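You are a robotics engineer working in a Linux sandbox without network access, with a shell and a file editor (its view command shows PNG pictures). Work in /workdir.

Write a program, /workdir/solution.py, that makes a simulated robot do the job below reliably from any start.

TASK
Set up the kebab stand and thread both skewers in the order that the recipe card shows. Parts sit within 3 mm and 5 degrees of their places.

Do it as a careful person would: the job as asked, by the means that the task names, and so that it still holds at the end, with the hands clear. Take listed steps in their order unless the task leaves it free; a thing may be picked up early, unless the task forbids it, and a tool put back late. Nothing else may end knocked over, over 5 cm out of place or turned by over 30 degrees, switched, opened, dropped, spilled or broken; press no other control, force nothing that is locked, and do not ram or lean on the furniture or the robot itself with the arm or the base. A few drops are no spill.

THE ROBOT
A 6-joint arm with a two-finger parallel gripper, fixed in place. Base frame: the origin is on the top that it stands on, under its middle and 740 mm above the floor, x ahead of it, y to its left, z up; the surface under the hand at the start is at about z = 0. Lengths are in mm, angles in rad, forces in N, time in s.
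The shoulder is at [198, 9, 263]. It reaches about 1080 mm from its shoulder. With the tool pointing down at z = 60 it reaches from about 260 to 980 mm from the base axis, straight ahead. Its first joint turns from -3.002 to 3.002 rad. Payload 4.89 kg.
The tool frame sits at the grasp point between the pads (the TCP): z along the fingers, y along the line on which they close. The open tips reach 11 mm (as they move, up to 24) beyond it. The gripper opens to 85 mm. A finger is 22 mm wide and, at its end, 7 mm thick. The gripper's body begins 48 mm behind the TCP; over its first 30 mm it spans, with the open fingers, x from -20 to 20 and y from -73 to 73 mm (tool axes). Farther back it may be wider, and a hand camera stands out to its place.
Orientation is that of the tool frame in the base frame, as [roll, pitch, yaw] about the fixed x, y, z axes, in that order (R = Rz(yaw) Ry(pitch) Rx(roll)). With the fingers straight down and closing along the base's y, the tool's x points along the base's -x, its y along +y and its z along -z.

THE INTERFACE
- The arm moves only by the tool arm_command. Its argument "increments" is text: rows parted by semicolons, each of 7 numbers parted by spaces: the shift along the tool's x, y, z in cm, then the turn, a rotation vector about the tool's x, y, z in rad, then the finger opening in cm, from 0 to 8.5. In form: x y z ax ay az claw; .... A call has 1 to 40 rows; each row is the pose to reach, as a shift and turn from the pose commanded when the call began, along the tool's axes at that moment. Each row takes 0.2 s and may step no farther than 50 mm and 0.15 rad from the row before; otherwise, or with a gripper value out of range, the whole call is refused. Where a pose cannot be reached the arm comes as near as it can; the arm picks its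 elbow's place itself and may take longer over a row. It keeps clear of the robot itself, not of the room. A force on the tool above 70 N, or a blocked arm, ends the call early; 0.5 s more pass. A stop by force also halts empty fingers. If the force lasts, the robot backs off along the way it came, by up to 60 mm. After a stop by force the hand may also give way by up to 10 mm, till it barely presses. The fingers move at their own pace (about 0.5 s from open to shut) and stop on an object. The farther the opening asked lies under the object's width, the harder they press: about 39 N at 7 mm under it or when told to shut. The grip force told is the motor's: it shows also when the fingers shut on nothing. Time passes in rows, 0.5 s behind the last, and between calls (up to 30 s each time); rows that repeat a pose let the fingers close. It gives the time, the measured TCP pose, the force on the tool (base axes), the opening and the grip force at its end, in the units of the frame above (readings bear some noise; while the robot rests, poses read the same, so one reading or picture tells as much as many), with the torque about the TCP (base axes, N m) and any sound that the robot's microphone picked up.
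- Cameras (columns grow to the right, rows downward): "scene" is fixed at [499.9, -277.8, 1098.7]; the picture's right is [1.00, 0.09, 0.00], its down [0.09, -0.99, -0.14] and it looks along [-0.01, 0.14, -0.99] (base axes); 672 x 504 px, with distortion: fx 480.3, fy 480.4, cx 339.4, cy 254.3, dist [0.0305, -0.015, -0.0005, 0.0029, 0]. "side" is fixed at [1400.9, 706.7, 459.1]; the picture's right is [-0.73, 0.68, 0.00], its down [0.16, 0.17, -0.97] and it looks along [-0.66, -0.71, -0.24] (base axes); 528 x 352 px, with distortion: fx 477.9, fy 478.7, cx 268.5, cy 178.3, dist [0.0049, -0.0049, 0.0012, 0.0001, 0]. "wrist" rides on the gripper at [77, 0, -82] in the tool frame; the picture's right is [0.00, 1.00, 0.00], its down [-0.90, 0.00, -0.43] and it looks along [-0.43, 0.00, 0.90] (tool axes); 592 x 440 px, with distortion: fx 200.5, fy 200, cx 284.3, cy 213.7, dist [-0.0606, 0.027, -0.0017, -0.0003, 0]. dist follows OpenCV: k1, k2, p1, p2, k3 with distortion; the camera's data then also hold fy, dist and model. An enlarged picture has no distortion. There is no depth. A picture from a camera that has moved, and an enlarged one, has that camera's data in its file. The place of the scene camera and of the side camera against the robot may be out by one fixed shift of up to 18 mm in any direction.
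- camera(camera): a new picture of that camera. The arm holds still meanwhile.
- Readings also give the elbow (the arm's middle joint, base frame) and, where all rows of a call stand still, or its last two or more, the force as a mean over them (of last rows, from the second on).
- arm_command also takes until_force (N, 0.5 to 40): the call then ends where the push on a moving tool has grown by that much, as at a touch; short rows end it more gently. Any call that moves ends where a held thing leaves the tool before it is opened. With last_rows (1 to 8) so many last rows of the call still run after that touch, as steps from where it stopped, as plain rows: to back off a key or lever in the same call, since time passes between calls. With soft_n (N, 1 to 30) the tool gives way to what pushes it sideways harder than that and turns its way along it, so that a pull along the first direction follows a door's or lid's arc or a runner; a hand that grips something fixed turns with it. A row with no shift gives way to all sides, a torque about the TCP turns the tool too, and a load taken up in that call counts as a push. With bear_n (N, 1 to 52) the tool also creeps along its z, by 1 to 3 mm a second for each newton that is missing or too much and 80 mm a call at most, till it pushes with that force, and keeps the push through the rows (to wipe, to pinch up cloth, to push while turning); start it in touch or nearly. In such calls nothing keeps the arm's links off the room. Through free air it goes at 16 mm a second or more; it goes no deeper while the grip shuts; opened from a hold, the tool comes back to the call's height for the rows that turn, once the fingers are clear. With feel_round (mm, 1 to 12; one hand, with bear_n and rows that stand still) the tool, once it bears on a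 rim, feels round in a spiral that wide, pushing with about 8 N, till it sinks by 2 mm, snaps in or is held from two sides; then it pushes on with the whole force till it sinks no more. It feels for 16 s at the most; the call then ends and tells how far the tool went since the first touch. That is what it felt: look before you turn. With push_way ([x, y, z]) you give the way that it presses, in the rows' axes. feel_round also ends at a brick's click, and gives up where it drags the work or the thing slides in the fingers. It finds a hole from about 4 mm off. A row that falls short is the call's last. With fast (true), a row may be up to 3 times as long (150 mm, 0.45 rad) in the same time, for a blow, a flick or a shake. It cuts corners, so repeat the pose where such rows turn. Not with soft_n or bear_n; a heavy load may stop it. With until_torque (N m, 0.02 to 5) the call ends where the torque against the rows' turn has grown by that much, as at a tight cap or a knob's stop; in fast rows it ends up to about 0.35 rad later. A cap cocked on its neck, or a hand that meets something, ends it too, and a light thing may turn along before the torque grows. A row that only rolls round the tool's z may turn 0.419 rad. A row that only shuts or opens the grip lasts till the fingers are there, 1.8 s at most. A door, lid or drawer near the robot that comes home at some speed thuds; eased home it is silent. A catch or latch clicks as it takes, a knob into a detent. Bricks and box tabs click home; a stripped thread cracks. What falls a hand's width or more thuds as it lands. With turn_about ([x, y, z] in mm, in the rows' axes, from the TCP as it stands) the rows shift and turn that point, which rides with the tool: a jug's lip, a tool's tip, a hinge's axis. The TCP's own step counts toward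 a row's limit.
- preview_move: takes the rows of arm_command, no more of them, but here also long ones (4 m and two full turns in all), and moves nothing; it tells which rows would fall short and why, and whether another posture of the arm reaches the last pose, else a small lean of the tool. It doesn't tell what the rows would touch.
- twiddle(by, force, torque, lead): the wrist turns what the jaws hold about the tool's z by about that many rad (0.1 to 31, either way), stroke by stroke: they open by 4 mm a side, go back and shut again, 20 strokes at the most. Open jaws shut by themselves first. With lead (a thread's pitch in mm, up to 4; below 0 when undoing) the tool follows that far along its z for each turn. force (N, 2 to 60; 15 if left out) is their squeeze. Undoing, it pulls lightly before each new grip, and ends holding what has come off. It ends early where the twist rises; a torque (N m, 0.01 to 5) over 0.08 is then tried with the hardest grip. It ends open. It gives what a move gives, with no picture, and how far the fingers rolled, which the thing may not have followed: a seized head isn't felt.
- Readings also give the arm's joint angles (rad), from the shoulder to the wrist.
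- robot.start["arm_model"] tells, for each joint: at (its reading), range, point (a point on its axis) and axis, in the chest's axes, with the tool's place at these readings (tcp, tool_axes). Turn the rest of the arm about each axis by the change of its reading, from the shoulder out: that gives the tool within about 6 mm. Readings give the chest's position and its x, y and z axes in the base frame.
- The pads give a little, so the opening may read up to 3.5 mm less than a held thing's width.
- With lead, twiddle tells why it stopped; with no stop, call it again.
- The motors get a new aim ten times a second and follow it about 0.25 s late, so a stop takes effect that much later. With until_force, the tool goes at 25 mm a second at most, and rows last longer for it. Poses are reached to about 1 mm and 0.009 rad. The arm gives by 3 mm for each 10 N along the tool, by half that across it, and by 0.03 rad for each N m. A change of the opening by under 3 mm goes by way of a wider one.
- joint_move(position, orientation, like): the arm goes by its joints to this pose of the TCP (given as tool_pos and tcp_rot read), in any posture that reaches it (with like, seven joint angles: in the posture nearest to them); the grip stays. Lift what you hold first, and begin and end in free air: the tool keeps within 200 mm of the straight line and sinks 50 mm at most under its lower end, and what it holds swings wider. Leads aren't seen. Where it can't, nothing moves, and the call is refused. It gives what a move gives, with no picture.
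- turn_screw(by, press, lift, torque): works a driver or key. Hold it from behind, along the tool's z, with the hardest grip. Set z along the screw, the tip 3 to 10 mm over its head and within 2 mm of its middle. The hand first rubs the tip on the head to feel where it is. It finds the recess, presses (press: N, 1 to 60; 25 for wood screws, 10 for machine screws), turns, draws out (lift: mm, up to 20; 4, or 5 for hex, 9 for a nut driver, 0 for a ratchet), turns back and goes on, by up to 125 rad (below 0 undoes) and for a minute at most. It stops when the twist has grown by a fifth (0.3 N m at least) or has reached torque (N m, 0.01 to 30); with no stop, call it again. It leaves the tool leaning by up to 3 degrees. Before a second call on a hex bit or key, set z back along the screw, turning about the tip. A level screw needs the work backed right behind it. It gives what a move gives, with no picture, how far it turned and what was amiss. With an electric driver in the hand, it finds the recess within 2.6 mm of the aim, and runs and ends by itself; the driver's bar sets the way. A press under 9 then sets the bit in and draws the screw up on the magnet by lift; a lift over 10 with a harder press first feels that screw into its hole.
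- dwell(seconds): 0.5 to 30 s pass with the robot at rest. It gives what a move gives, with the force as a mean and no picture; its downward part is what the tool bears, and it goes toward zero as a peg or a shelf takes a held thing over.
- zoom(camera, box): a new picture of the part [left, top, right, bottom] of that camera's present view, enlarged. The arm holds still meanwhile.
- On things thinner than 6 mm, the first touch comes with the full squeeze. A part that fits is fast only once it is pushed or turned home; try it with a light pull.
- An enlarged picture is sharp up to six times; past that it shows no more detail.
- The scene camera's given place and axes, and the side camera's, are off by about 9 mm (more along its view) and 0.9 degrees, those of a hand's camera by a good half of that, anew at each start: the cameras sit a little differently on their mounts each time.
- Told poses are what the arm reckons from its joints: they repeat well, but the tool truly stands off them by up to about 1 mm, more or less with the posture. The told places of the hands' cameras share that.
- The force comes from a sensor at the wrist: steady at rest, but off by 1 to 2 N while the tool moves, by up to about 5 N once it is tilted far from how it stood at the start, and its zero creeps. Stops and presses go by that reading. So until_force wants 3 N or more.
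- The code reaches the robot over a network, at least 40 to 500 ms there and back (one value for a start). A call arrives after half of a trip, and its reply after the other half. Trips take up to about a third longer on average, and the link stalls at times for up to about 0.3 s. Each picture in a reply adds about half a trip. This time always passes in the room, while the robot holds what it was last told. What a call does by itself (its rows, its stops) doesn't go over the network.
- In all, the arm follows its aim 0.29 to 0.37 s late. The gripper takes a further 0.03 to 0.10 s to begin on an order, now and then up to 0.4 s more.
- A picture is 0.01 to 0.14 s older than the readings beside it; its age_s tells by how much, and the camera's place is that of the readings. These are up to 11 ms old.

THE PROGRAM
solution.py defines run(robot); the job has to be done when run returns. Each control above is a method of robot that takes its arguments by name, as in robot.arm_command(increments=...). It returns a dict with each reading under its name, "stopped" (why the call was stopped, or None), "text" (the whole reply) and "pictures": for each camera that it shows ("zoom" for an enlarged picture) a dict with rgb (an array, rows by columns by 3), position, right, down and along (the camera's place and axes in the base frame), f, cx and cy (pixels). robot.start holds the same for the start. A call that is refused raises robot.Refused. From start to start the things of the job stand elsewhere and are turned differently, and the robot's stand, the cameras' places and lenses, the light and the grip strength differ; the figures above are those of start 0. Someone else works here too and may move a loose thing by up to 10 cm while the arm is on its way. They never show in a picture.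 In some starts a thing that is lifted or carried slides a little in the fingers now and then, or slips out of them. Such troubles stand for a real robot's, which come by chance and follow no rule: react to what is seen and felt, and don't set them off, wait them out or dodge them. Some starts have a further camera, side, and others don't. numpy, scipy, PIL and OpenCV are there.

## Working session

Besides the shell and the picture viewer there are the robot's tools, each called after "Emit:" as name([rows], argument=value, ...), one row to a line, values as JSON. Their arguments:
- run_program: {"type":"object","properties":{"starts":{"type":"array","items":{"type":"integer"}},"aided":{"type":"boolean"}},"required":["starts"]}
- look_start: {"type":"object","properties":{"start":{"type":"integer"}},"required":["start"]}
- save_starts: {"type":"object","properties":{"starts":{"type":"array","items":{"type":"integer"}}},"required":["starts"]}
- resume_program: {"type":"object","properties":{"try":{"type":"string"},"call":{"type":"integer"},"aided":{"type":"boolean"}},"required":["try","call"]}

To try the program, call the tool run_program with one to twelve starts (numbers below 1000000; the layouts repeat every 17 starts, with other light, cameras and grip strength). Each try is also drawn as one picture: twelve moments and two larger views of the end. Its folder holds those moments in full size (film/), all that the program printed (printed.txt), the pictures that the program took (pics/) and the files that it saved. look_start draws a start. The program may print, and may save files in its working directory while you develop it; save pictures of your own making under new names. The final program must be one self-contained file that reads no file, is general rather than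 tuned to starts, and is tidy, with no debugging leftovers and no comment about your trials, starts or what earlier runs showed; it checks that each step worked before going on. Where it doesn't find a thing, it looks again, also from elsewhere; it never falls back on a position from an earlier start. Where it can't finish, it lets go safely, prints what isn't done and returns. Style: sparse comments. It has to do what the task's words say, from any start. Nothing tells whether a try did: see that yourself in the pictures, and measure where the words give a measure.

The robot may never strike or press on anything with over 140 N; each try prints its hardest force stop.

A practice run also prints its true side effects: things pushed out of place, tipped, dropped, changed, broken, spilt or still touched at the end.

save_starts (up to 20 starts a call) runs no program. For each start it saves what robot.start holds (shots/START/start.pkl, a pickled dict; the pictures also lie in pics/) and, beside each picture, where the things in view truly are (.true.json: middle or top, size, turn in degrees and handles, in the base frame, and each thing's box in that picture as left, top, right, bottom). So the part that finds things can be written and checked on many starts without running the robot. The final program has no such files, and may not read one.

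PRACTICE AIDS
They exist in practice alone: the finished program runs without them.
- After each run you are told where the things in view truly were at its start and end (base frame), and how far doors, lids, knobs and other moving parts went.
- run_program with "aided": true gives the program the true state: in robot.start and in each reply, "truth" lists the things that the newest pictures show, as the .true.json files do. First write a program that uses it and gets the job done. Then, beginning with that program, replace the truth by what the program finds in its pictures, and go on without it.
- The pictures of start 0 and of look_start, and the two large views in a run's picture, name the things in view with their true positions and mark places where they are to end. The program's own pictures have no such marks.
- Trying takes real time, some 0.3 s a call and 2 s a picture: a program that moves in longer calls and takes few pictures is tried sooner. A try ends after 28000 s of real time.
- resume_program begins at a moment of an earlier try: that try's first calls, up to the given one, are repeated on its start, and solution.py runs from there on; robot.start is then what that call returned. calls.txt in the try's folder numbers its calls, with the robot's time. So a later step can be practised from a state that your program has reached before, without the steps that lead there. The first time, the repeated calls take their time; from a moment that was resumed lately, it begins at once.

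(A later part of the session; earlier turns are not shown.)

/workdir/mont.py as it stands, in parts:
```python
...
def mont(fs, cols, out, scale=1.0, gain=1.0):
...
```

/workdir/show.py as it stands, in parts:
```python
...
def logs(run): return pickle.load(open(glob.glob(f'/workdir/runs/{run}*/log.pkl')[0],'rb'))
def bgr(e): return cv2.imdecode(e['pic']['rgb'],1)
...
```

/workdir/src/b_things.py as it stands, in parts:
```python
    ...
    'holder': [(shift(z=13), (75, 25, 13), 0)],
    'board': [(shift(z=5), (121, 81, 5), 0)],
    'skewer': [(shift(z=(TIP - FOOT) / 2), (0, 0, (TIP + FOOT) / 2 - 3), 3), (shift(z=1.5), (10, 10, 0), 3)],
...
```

```bash
cd /workdir && cat src/e_view.py src/f_eyes.py src/g_job.py dev_truth.py devlib.py show.py
```

```text
# ---------------------------------------------------------------- pictures

def camera_pose(picture):
    pose = shift(*picture['position'])
    axes = np.column_stack([picture['right'], picture['down'], picture['along']])
    pose[:3, :3] = Rotation.from_matrix(axes).as_matrix()
    return pose


class View:
    """A picture without distortion, as log green, log red/green and log blue/green."""

    def __init__(self, picture, correction):
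        rgb = np.asarray(picture['rgb'], np.float32)
        self.f, self.centre = picture['f'], np.array([picture['cx'], picture['cy']])
        self.size = np.array(rgb.shape[1::-1])
        self.open = np.ones(rgb.shape[:2], np.uint8)
        if 'dist' in picture:
            lens = np.array([[self.f, 0, picture['cx']], [0, picture['fy'], picture['cy']], [0, 0, 1]])
            ideal = np.array([[self.f, 0, picture['cx']], [0, self.f, picture['cy']], [0, 0, 1]])
            maps = cv2.initUndistortRectifyMap(lens, np.array(picture['dist'], float), None, ideal,
                                               rgb.shape[1::-1], cv2.CV_32FC1)
            rgb = cv2.remap(rgb, *maps, cv2.INTER_LINEAR, borderMode=cv2.BORDER_REPLICATE)
            self.open = cv2.remap(self.open, *maps, cv2.INTER_NEAREST)
        self.rgb = rgb
        self.told = camera_pose(picture)
        self.pose = self.told @ correction

    def project(self, points, pose=None):
        pose = self.pose if pose is None else pose
        local = (np.asarray(points, float) - pose[:3, 3]) @ pose[:3, :3]
        return self.centre + self.f * local[..., :2] / np.maximum(local[..., 2:], 1.0)


# ---------------------------------------------------------------- looking

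SIGHT = unit(np.array([-0.2, 0.0, 1.0]))


class Eyes:
    """Keeps the list of things up to date from pictures."""

    def __init__(self, robot, arm):
        self.robot, self.arm, self.things = robot, arm, arm.things
        self.correction = np.eye(4)
        self.wide = View(robot.start['pictures']['wrist'], self.correction)
        self.mount = np.linalg.inv(arm.pose) @ self.wide.told

    def picture(self, points=None):
        """The hand camera's whole view, or the part of it that holds these points."""
        if points is None:
            return View(self.robot.camera(camera='wrist')['pictures']['wrist'], self.correction)
        pixels = self.wide.project(points, self.arm.pose @ self.mount @ self.correction)
        low, high = np.clip([pixels.min(0), pixels.max(0)], 0, self.wide.size)
        half = min(((high - low + 8) / self.wide.size).max(), 1.0) * self.wide.size / 2
        half = np.maximum(half, self.wide.size / 12)
        middle = np.clip((low + high) / 2, half, self.wide.size - half)
        box = [int(round(v)) for v in np.r_[middle - half, middle + half]]
        return View(self.robot.zoom(camera='wrist', box=box)['pictures']['zoom'], self.correction)

    def go_and_see(self, point, distance, sight=-UP, roll=None):
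        """Brings the camera to where it sees the point along about this line of sight."""
        arm = self.arm
        turns = np.array([turn(z=side * DEG) @ turn(y=tilt * DEG) @ turn(z=(spin - side) * DEG) @ DOWN
                          for tilt in (0, 15, 30, 45) for side in range(0, 360 if tilt else 1, 30)
                          for spin in range(0, 360, 20)])
        lines = turns[:, :3, :3] @ SIGHT
        turns[:, :3, 3] = point - distance * lines - turns[:, :3, :3] @ self.mount[:3, 3]
        q = arm.kin.joints(turns)
        own, room = arm.gauge(arm.opening)(q)
        cost = np.arccos(np.clip(lines @ sight, -1, 1)) / 0.15 + np.linalg.norm((q - arm.q) * LEVER, axis=1) / 250
        if roll is not None:
            cost += 6 * np.abs(q[:, 5] - roll)
        usable = np.flatnonzero((own > 20) & (room > 45))
        for k in usable[np.argsort(cost[usable])][:40:13]:
            try:
                return arm.travel(turns[k], effort=150)
            except Trouble:
                continue
        raise Trouble('no place to look from')


# ---------------------------------------------------------------- the job

GRASP = {'trough': 48.0, 'skewer': 0.0, **{kind: size[0] - 6.0 for kind, size in FOODS.items()}}


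class Seat:
    """A place on the stand, and the heights over it where a thing enters and where it is let go."""

    def __init__(self, kind, x, z):
        self.kind, self.pose = kind, shift(x, 0, z)
        tip = SOCKET_TOP + TIP
        if kind in FOODS:
            self.entry, self.release = tip + FOODS[kind][1] / 2 - z, max(tip - 50 - z, 0.0)
        else:
            self.entry, self.release = SOCKET_TOP - STAND_TOP if kind == 'trough' else FOOT, 0.0


class Job:
    def __init__(self, robot):
        self.arm = Arm(robot, [])
        self.eyes = Eyes(robot, self.arm)

    def do(self):
        arm, eyes = self.arm, self.eyes
        arm.slide(shift(z=max(380 - arm.pose[2, 3], 1)) @ arm.pose, 35)
        eyes.survey()
        eyes.calibrate()
        seats = [Seat('trough', 0, STAND_TOP)] + [Seat('skewer', x, SOCKET_TOP) for x in SOCKETS]
        level = SOCKET_TOP + DISC
        for kind in eyes.read_card():
            seats += [Seat(kind, x, level + FOODS[kind][1] / 2) for x in SOCKETS]
            level += FOODS[kind][1]
        for seat in seats:
            for _ in range(3):
                try:
                    self.take(seat)
                    self.put(seat)
                    break
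                except Trouble as trouble:
                    print(trouble)
                    arm.grip(min(arm.width + 15, 85))
                    arm.load = None
                    arm.slide(shift(z=max(230 - arm.pose[2, 3], 1)) @ arm.pose)
                    eyes.survey()

    def goal(self, seat):
        return self.eyes.stand.pose @ seat.pose @ shift(z=seat.release)

    def take(self, seat):
        arm, eyes = self.arm, self.eyes
        thing = eyes.find(seat.kind)
        hold, pose, opening = choose_grip(arm, thing, self.goal(seat), seat.entry - seat.release + 12)
        arm.opening = opening
        for _ in range(4):
            arm.travel(shift(z=HOVER) @ pose)
            eyes.inspect(thing)
            _, pose, opening = stance(arm, thing.kind, thing.pose, hold, HOVER, arm.q)
            if pose is None:
                hold, pose, opening = choose_grip(arm, thing, self.goal(seat), seat.entry - seat.release + 12)
            arm.opening = opening
            far, turned = apart(arm.pose, shift(z=HOVER) @ pose)
            if far < 25 and turned < 0.4:
                break
        arm.slide(shift(z=HOVER - 20) @ pose)
        if arm.slide(pose, 8, force=8):
            raise Trouble(f'the fingers met something by the {thing.kind}')
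        arm.grip(GRASP[thing.kind])
        print('grip', thing.kind, arm.width, arm.squeeze, step_between(pose, arm.pose).round(3))
        if abs(arm.width - WIDTH[thing.kind] + 1) > 3.5 or arm.width < GRASP[thing.kind] + 1:
            raise Trouble(f'the fingers did not get the {thing.kind}')
        arm.load, arm.hold = thing, np.linalg.inv(arm.pose) @ thing.pose
        arm.hold[1, 3] = 0
        arm.slide(shift(z=50) @ arm.pose)

    def put(self, seat):
        arm, eyes, thing = self.arm, self.eyes, self.arm.load
        rise = seat.entry - seat.release
        _, end, opening = stance(arm, thing.kind, self.goal(seat), arm.hold, rise + 12, arm.q, load=True)
        if end is None:
            raise Trouble(f'no room to set the {thing.kind}')
        arm.travel(shift(z=rise + 12) @ end)
        eyes.align(seat)
        arm.slide(shift(z=rise + 4) @ end)
        print('over', step_between(shift(z=rise + 4) @ end, arm.pose).round(3))
        touched = arm.slide(shift(z=-3 * (seat.release == 0)) @ end, 5, force=5)
        print('put', touched, step_between(end, arm.pose).round(3))
        if arm.pose[2, 3] > end[2, 3] + 5:
            arm.slide(shift(z=rise + 12) @ end)
            raise Trouble(f'the {thing.kind} did not go on')
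        arm.load = None
        arm.grip(opening)
        thing.pose, thing.done = eyes.stand.pose @ seat.pose, True
        arm.slide(shift(z=max(HOVER, rise + 25)) @ arm.pose)
        eyes.seated(thing)


import pickle, time
KIND={'iron kebab stand':'stand','drip trough':'trough','steel skewer':'skewer','baby potato':'potato','shallot chunk':'shallot','zucchini round':'zucchini','cherry tomato':'tomato','skewer holder':'holder','kebab recipe card':'card','white prep board':'board'}
def true_pose(t):
    k=KIND[t['name']]; c=np.array(t['centre'],float); yaw=np.radians(t['yaw'])
    if k in('stand','trough'): return k,shift(c[0],c[1],t['foot_top_z'][0])@turn(z=yaw)
    if k=='holder': return k,shift(c[0],c[1],0)@turn(z=yaw+np.pi/2)
    if k=='board': return k,shift(c[0],c[1],0)@turn(z=yaw+(np.pi/2 if t['size'][0]<t['size'][1] else 0))
    if k=='card': return k,shift(c[0],c[1],0)@turn(z=yaw)@shift(0,-96.5,0)
    if k=='skewer': return k,shift(c[0],c[1],c[2]-50.5)
    return k,shift(*c)
class Tap:
    def __init__(s,robot): s.robot=robot; s.start=robot.start; s.log=[]; s.truth=robot.start.get('truth',[]); s.job=None; s.label=''; s.n=0
    def __getattr__(s,name):
        f=getattr(s.robot,name)
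        if name=='Refused': return f
        def call(**k):
            r=f(**k); s.n+=1
            if r.get('truth'): s.truth=r['truth']
            if r.get('stopped'): print('   stop:',r['stopped'][:90],r.get('gripper_width'),r.get('grip_force'))
            if name=='preview_move' and 'short' in r['text']: print('   preview:',r['text'][:120])
            if 'sound' in r.get('text','') or 'thud' in r.get('text',''): print('   ',[l for l in r['text'].split('\n') if 'sound' in l or 'thud' in l])
            if name in('camera','zoom'):
                a=s.job.arm; p=dict(list(r['pictures'].values())[0]); p['rgb']=cv2.imencode('.png',p['rgb'][...,::-1])[1]
                s.log.append(dict(n=s.n,label=s.label,camera=k['camera'],pic=p,truth=r.get('truth'),pose=a.pose.copy(),q=a.q.copy(),width=a.width,load=a.load and a.load.kind,hold=None if a.hold is None else a.hold.copy(),things=[(t.kind,t.pose.copy(),t.done) for t in a.things],target=getattr(s,'target',None)))
            return r
        return call
Base=Eyes
class Eyes(Base):
    def sync(s):
        for t in s.robot.truth:
            k,P=true_pose(t); same=[o for o in s.things if o.kind==k]
            o=min(same,key=lambda o:np.linalg.norm(o.place-P[:3,3]),default=None)
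            if o is None or (len(same)<(2 if k in FOODS or k=='skewer' else 1) and np.linalg.norm(o.place-P[:3,3])>20): s.things.append(Thing(k,P))
            elif o is not s.arm.load and not o.done: o.pose=P
        s.stand=[o for o in s.things if o.kind=='stand'][0]
    def snap(s,label,points=None,target=None):
        s.robot.label=label; s.robot.target=target and (target.kind,target.pose.copy()); s.picture(points); s.sync()
    def survey(s):
        s.sync()
        mid=np.mean([o.place for o in s.things if o.kind!='card'],0)*[1,1,0]
        for roll in (-1.5,0.3):
            s.go_and_see(mid,480,roll=roll); s.snap('survey')
        s.robot.label='scene'; s.robot.camera(camera='scene'); s.sync()
    def box(s,t,hx,hy,zs): return apply(t.pose,grid((-hx,hx),(-hy,hy),zs))
    def calibrate(s):
        for k,roll in enumerate((2.3,0.8,-0.8,-2.3)):
            a=k*2.4; s.go_and_see(s.stand.place,(330,260)[k%2],unit(np.array([0.5*np.cos(a),0.5*np.sin(a),-1])),roll)
            s.snap('calib',s.box(s.stand,112,62,(0,12)))
            if k%2==0: s.snap('calibwide')
    def read_card(s):
        c=[o for o in s.things if o.kind=='card'][0]; F=c.pose@CARD_FACE
        s.go_and_see(apply(F,[(0,140,0)])[0],420,unit(-F[:3,2]-0.7*UP)); s.snap('card',apply(F,grid((-225,225),(-15,310),(0,))))
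        return list(FOODS)
    def find(s,kind): return min([o for o in s.things if o.kind==kind and not o.done],key=lambda o:np.linalg.norm(o.place-s.stand.place))
    def inspect(s,t):
        s.snap('hoverwide',None,t)
        s.snap('hover',s.box(t,*{'trough':(105,44,(0,17)),'skewer':(45,45,(0,40))}.get(t.kind,(45,45,(0,)))),t)
    def align(s,seat):
        t=s.arm.load
        if t.kind=='trough': P=np.vstack([s.box(s.stand,105,55,(0,12)),s.box(t,95,34,(0,17))])
        else: P=np.vstack([s.box(s.stand,105,55,(0,12)),s.box(t,22,22,(-14,14))])
        s.snap('align',P,t)
        if t.kind!='trough': s.snap('held',s.box(t,24,24,(-14,14)),t)
    def seated(s,t):
        s.snap('seated',s.box(t,*{'trough':(105,55,(0,17))}.get(t.kind,(40,40,(-25,25)))),t)
def run(robot):
    tap=Tap(robot); job=Job(tap); tap.job=job; t0=time.time()
    try:
        job.do()
        for a in (0.5,2.5):
            job.eyes.go_and_see(job.eyes.stand.place+[0,0,80],300,unit(job.eyes.stand.pose[:3,:3]@[0.2,np.cos(a),-0.9])); job.eyes.snap('final',job.eyes.box(job.eyes.stand,105,55,(0,160)))
    except Trouble as e: print('TROUBLE',e)
    finally:
        pickle.dump(tap.log,open('log.pkl','wb')); print('real',time.time()-t0,'calls',tap.n)
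import numpy as np, glob
from tools import *
KIND={'iron kebab stand':'stand','drip trough':'trough','steel skewer':'skewer','baby potato':'potato','shallot chunk':'shallot','zucchini round':'zucchini','cherry tomato':'tomato','skewer holder':'holder','kebab recipe card':'card','white prep board':'board'}
def load(*mods):
    g={}
    for f in sorted(glob.glob('/workdir/src/*.py')):
        if f.split('/')[-1][0] in mods: exec(compile(open(f).read(),f,'exec'),g)
    return g
def true_pose(g,t):
    k=KIND[t['name']]; c=np.array(t['centre'],float); shift,turn=g['shift'],g['turn']; yaw=np.radians(t['yaw'])
    if k in('stand','trough'): return k,shift(c[0],c[1],t['foot_top_z'][0])@turn(z=yaw)
    if k=='holder': return k,shift(c[0],c[1],0)@turn(z=yaw+np.pi/2)
    if k=='board': return k,shift(c[0],c[1],0)@turn(z=yaw+(np.pi/2 if t['size'][0]<t['size'][1] else 0))
    if k=='card': return k,shift(c[0],c[1],0)@turn(z=yaw)@shift(0,-96.5,0)
    if k=='skewer': return k,shift(c[0],c[1],c[2]-50.5)
    return k,shift(*c)
def layout(g,i):
    out=[]
    for j in range(i%17,200,17):
        for t in truth(j):
            k,P=true_pose(g,t)
            if not any(o.kind==k and np.linalg.norm(o.place-P[:3,3])<8 for o in out): 
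                out.append(g['Thing'](k,P)); out[-1].tilt=t['tilt']
    if not any(o.kind=='holder' for o in out):
        a,b=[o.place for o in out if o.kind=='skewer']; d=b-a
        out.append(g['Thing']('holder',g['shift'](*((a+b)/2)[:2],0)@g['turn'](z=np.arctan2(d[1],d[0]))))
    if i%17==10:
        out.append(g['Thing']('card',g['shift'](-102,-566,0)@g['turn'](z=np.radians(135.8)))); out.append(g['Thing']('board',g['shift'](255,-662,0)@g['turn'](z=np.radians(47))))
    return out
import sys,pickle,cv2,numpy as np,glob
from mont import mont
def logs(run): return pickle.load(open(glob.glob(f'/workdir/runs/{run}*/log.pkl')[0],'rb'))
def bgr(e): return cv2.imdecode(e['pic']['rgb'],1)
if __name__=='__main__':
    L=logs(sys.argv[1]); sel=sys.argv[2].split(',')
    ims=[]
    for e in L:
        if e['label'] in sel or str(e['n']) in sel:
            im=np.clip(bgr(e)*1.3,0,255).astype(np.uint8); cv2.putText(im,f"{e['n']} {e['label']}",(5,22),0,0.8,(0,255,255),2); ims.append(im)
    mont(ims,int(sys.argv[3]),'tmp/a.png',float(sys.argv[4]))
```

```bash
cd /workdir && cat tools.py mont.py; ls runs; ls shots | tr '\n' ' '; nproc; free -g; python -c "import cv2,scipy,numpy;print(cv2.__version__,scipy.__version__,numpy.__version__)"
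```

```text
import json,pickle,glob,numpy as np,cv2
def truth(i):
    seen={}
    for f in glob.glob(f'/workdir/shots/{i}/pics/*.true.json'):
        for t in json.load(open(f))['things']: seen[(t['name'],tuple(t['centre']))]=t
    return list(seen.values())
def start(i): return pickle.load(open(f'/workdir/shots/{i}/start.pkl','rb'))
def loadpic(f):
    p=json.load(open(f[:-4]+'.json'))
    for k in ('position','right','down','along','dist'):
        if k in p: p[k]=np.array(p[k])
    p['rgb']=cv2.imread(f)[...,::-1].copy(); return p
def project(p,P):
    d=np.asarray(P,float)-p['position']; z=d@p['along']; x=d@p['right']/z; y=d@p['down']/z
    if 'dist' in p:
        k1,k2,p1,p2,k3=p['dist']; r=x*x+y*y; g=1+r*(k1+r*(k2+r*k3))
        x,y=x*g+2*p1*x*y+p2*(r+2*x*x),y*g+p1*(r+2*y*y)+2*p2*x*y
    return np.stack([p['cx']+p['f']*x,p['cy']+p.get('fy',p['f'])*y],-1)
def ortho(p,x0,x1,y0,y1,z,mm):
    X,Y=np.meshgrid(np.arange(x0,x1,mm),np.arange(y1,y0,-mm))
    uv=project(p,np.stack([X,Y,X*0+z],-1)).astype(np.float32)
    return cv2.remap(p['rgb'],uv[...,0],uv[...,1],cv2.INTER_LINEAR)
import sys, cv2, numpy as np
def mont(fs, cols, out, scale=1.0, gain=1.0):
    ims=[cv2.imread(f) if isinstance(f,str) else f for f in fs]
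    h=max(i.shape[0] for i in ims); w=max(i.shape[1] for i in ims)
    ims=[cv2.copyMakeBorder(i,0,h-i.shape[0],0,w-i.shape[1],cv2.BORDER_CONSTANT) for i in ims]
    while len(ims)%cols: ims.append(ims[0]*0)
    m=np.vstack([np.hstack(ims[k:k+cols]) for k in range(0,len(ims),cols)])
    if gain!=1: m=np.clip(m*gain,0,255).astype(np.uint8)
    if scale!=1: m=cv2.resize(m,None,fx=scale,fy=scale,interpolation=cv2.INTER_AREA)
    cv2.imwrite(out,m)
if __name__=='__main__':
    mont(sys.argv[4:],int(sys.argv[1]),'tmp/a.png',float(sys.argv[2]),float(sys.argv[3]))
002_start3
003_start3
004_start3
005_start1
006_start1
007_start1
008_start10
009_start10
012_start22
013_start17
013_start20
013_start21
013_start25
013_start26
013_start28
0 1 10 11 12 13 14 15 16 17 18 19 2 20 21 22 23 24 25 26 27 28 29 3 30 31 32 33 34 35 36 37 38 39 4 40 41 42 43 44 45 46 47 48 49 5 50 6 61 62 67 7 78 79 8 84 9 2
               total        used        free      shared  buff/cache   available
Mem:               3           0           3           0           0           3
Swap:              0           0           0
4.12.0 1.16.1 2.3.5
```

View /workdir/start0/pics/000_scene.png

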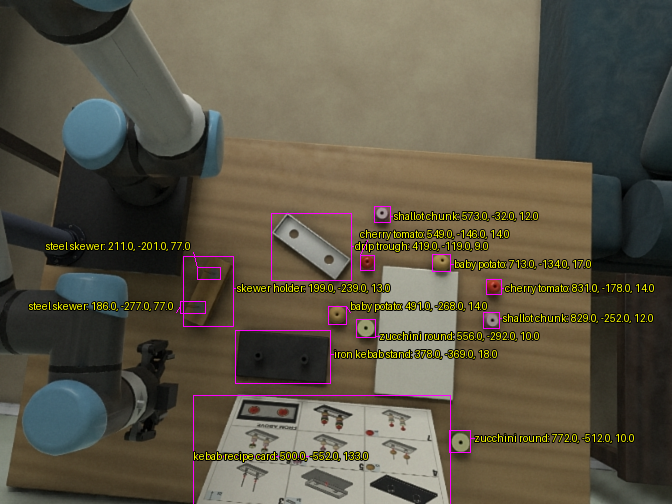

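```bash
cd /workdir && sed -i 's/(121, 81, 5)/(140, 85, 5)/' src/b_things.py && python - <<'E'
from show import *
ims=[]
for r in ['012_start22','013_start17','013_start20','013_start21','013_start25','013_start26','013_start28']:
    L=logs(r)
    for e in [e for e in L if e['label']=='survey'][:2]:
        im=bgr(e); cv2.putText(im,r,(5,22),0,0.8,(0,255,255),2); ims.append(im)
mont(ims[:12],3,'tmp/a.png',1.0,1.3)
E
```

```text
(no output)
```

View /workdir/tmp/a.png

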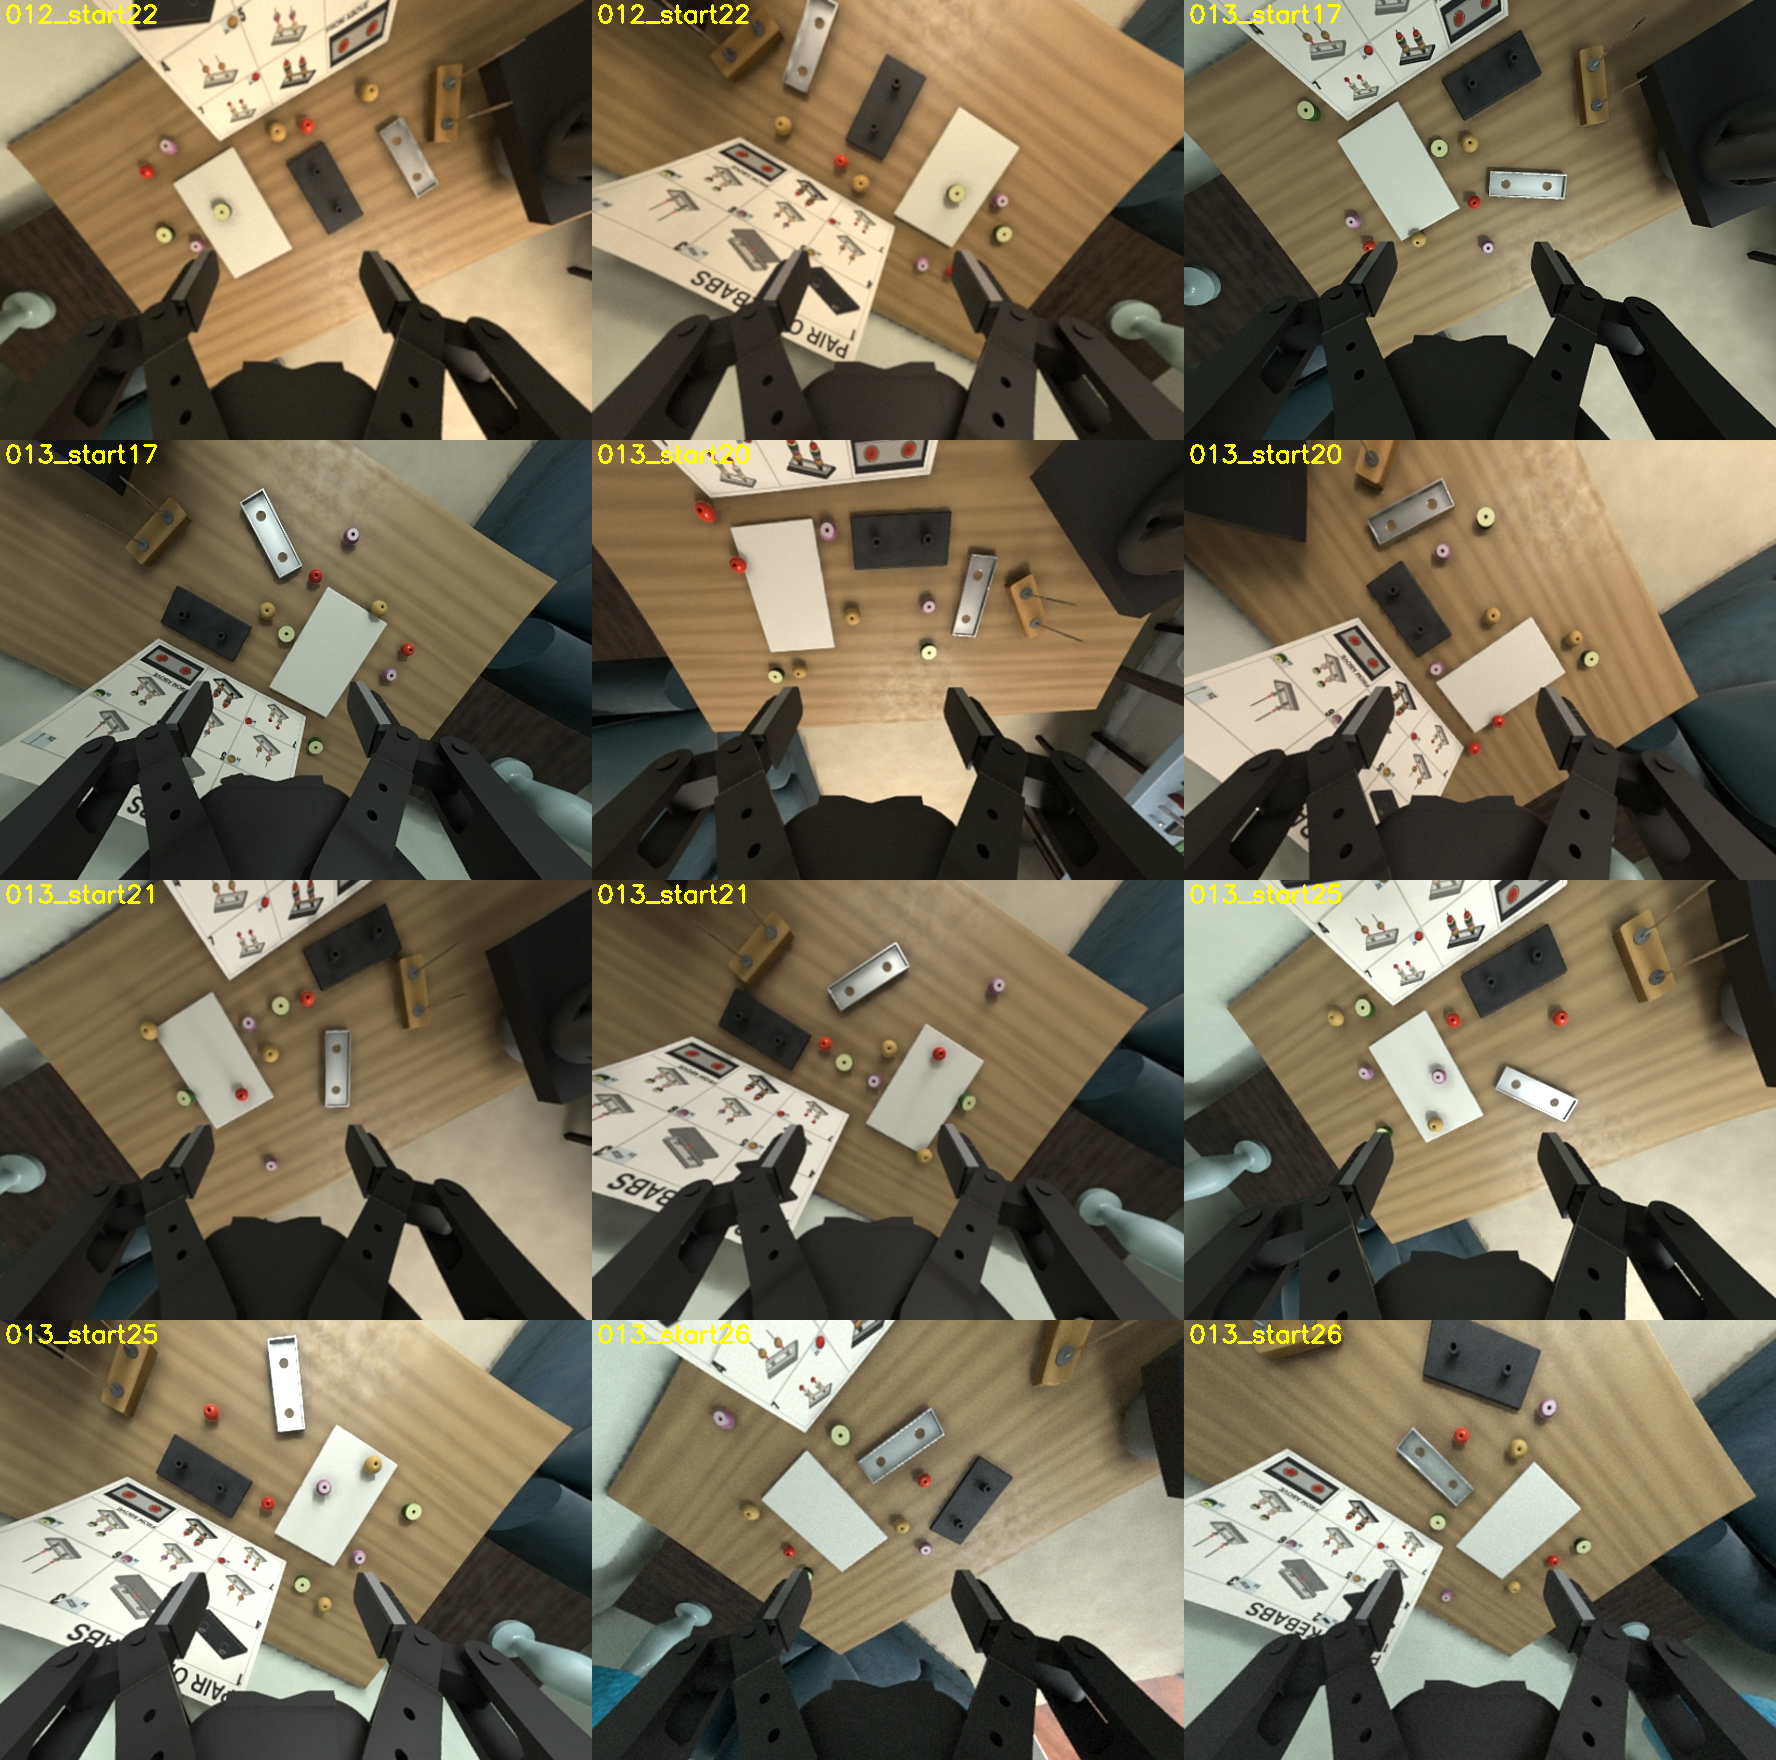

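```bash
cd /workdir && python show.py 013_start20 hover,held 6 0.5
```

```text
(no output)
```

View /workdir/tmp/a.png

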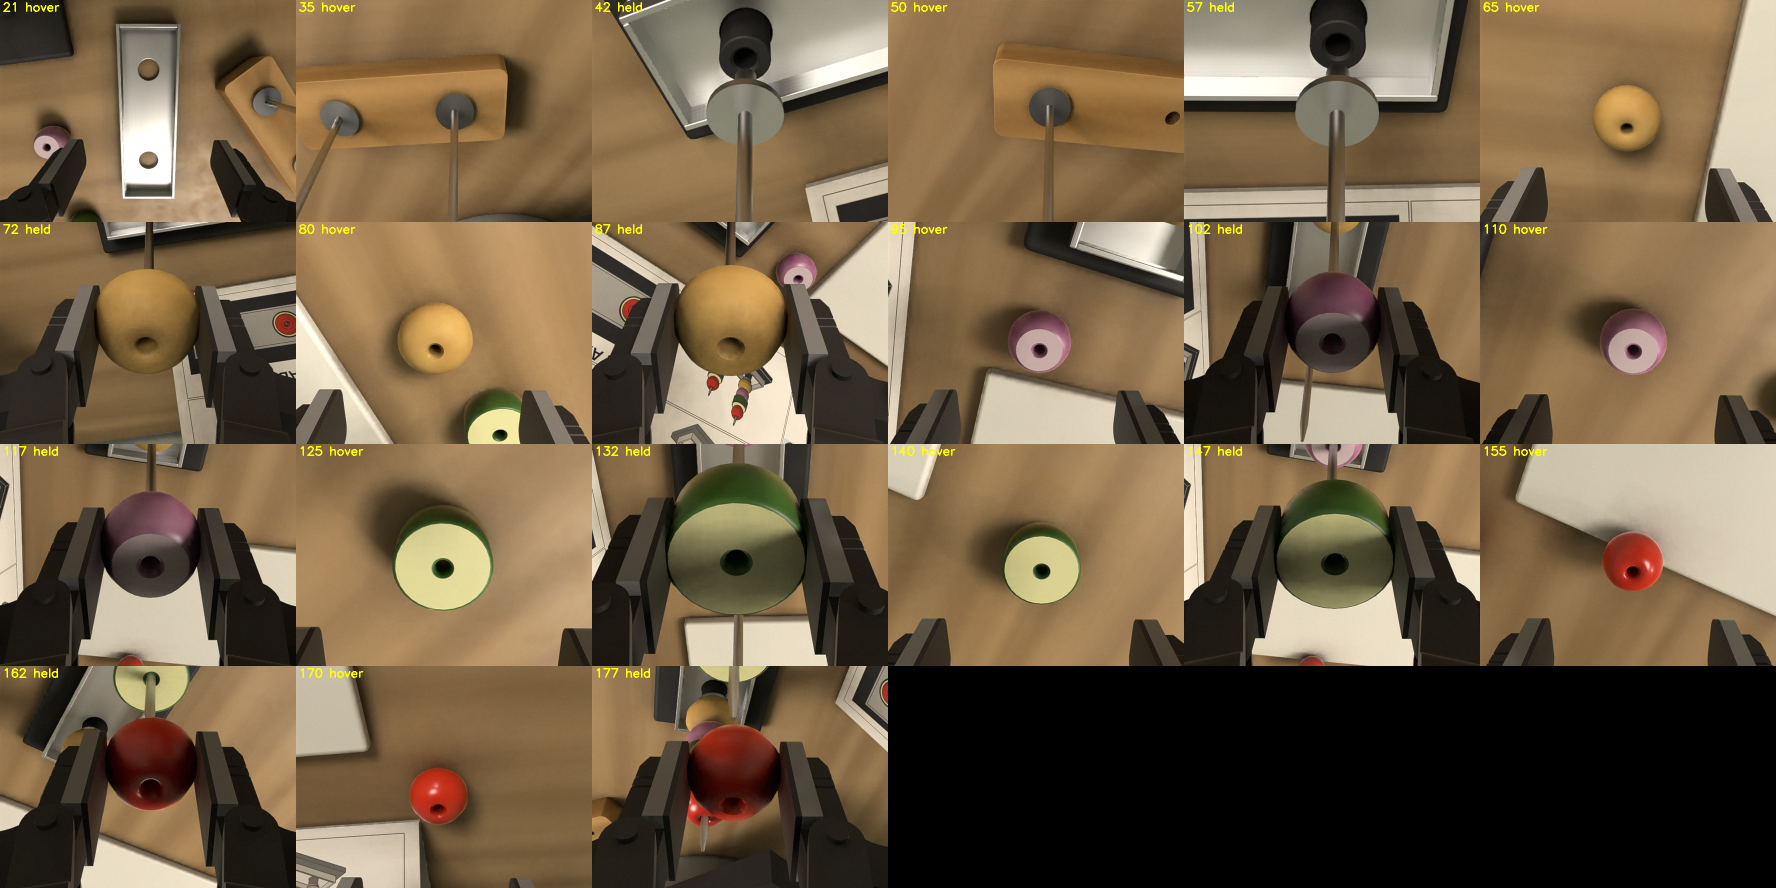

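```bash
cd /workdir && python - <<'E'
from show import *
ims=[]
for r in ['013_start17','013_start21','013_start28']:
    L=logs(r)
    for e in [e for e in L if e['label'] in('hover','held') and e['target'][0] not in('trough','skewer')][:16]:
        im=bgr(e); cv2.putText(im,r[-2:]+' %d'%e['n'],(5,22),0,0.8,(0,255,255),2); ims.append(im)
mont(ims,7,'tmp/a.png',0.45,1.3)
E
```

```text
(no output)
```

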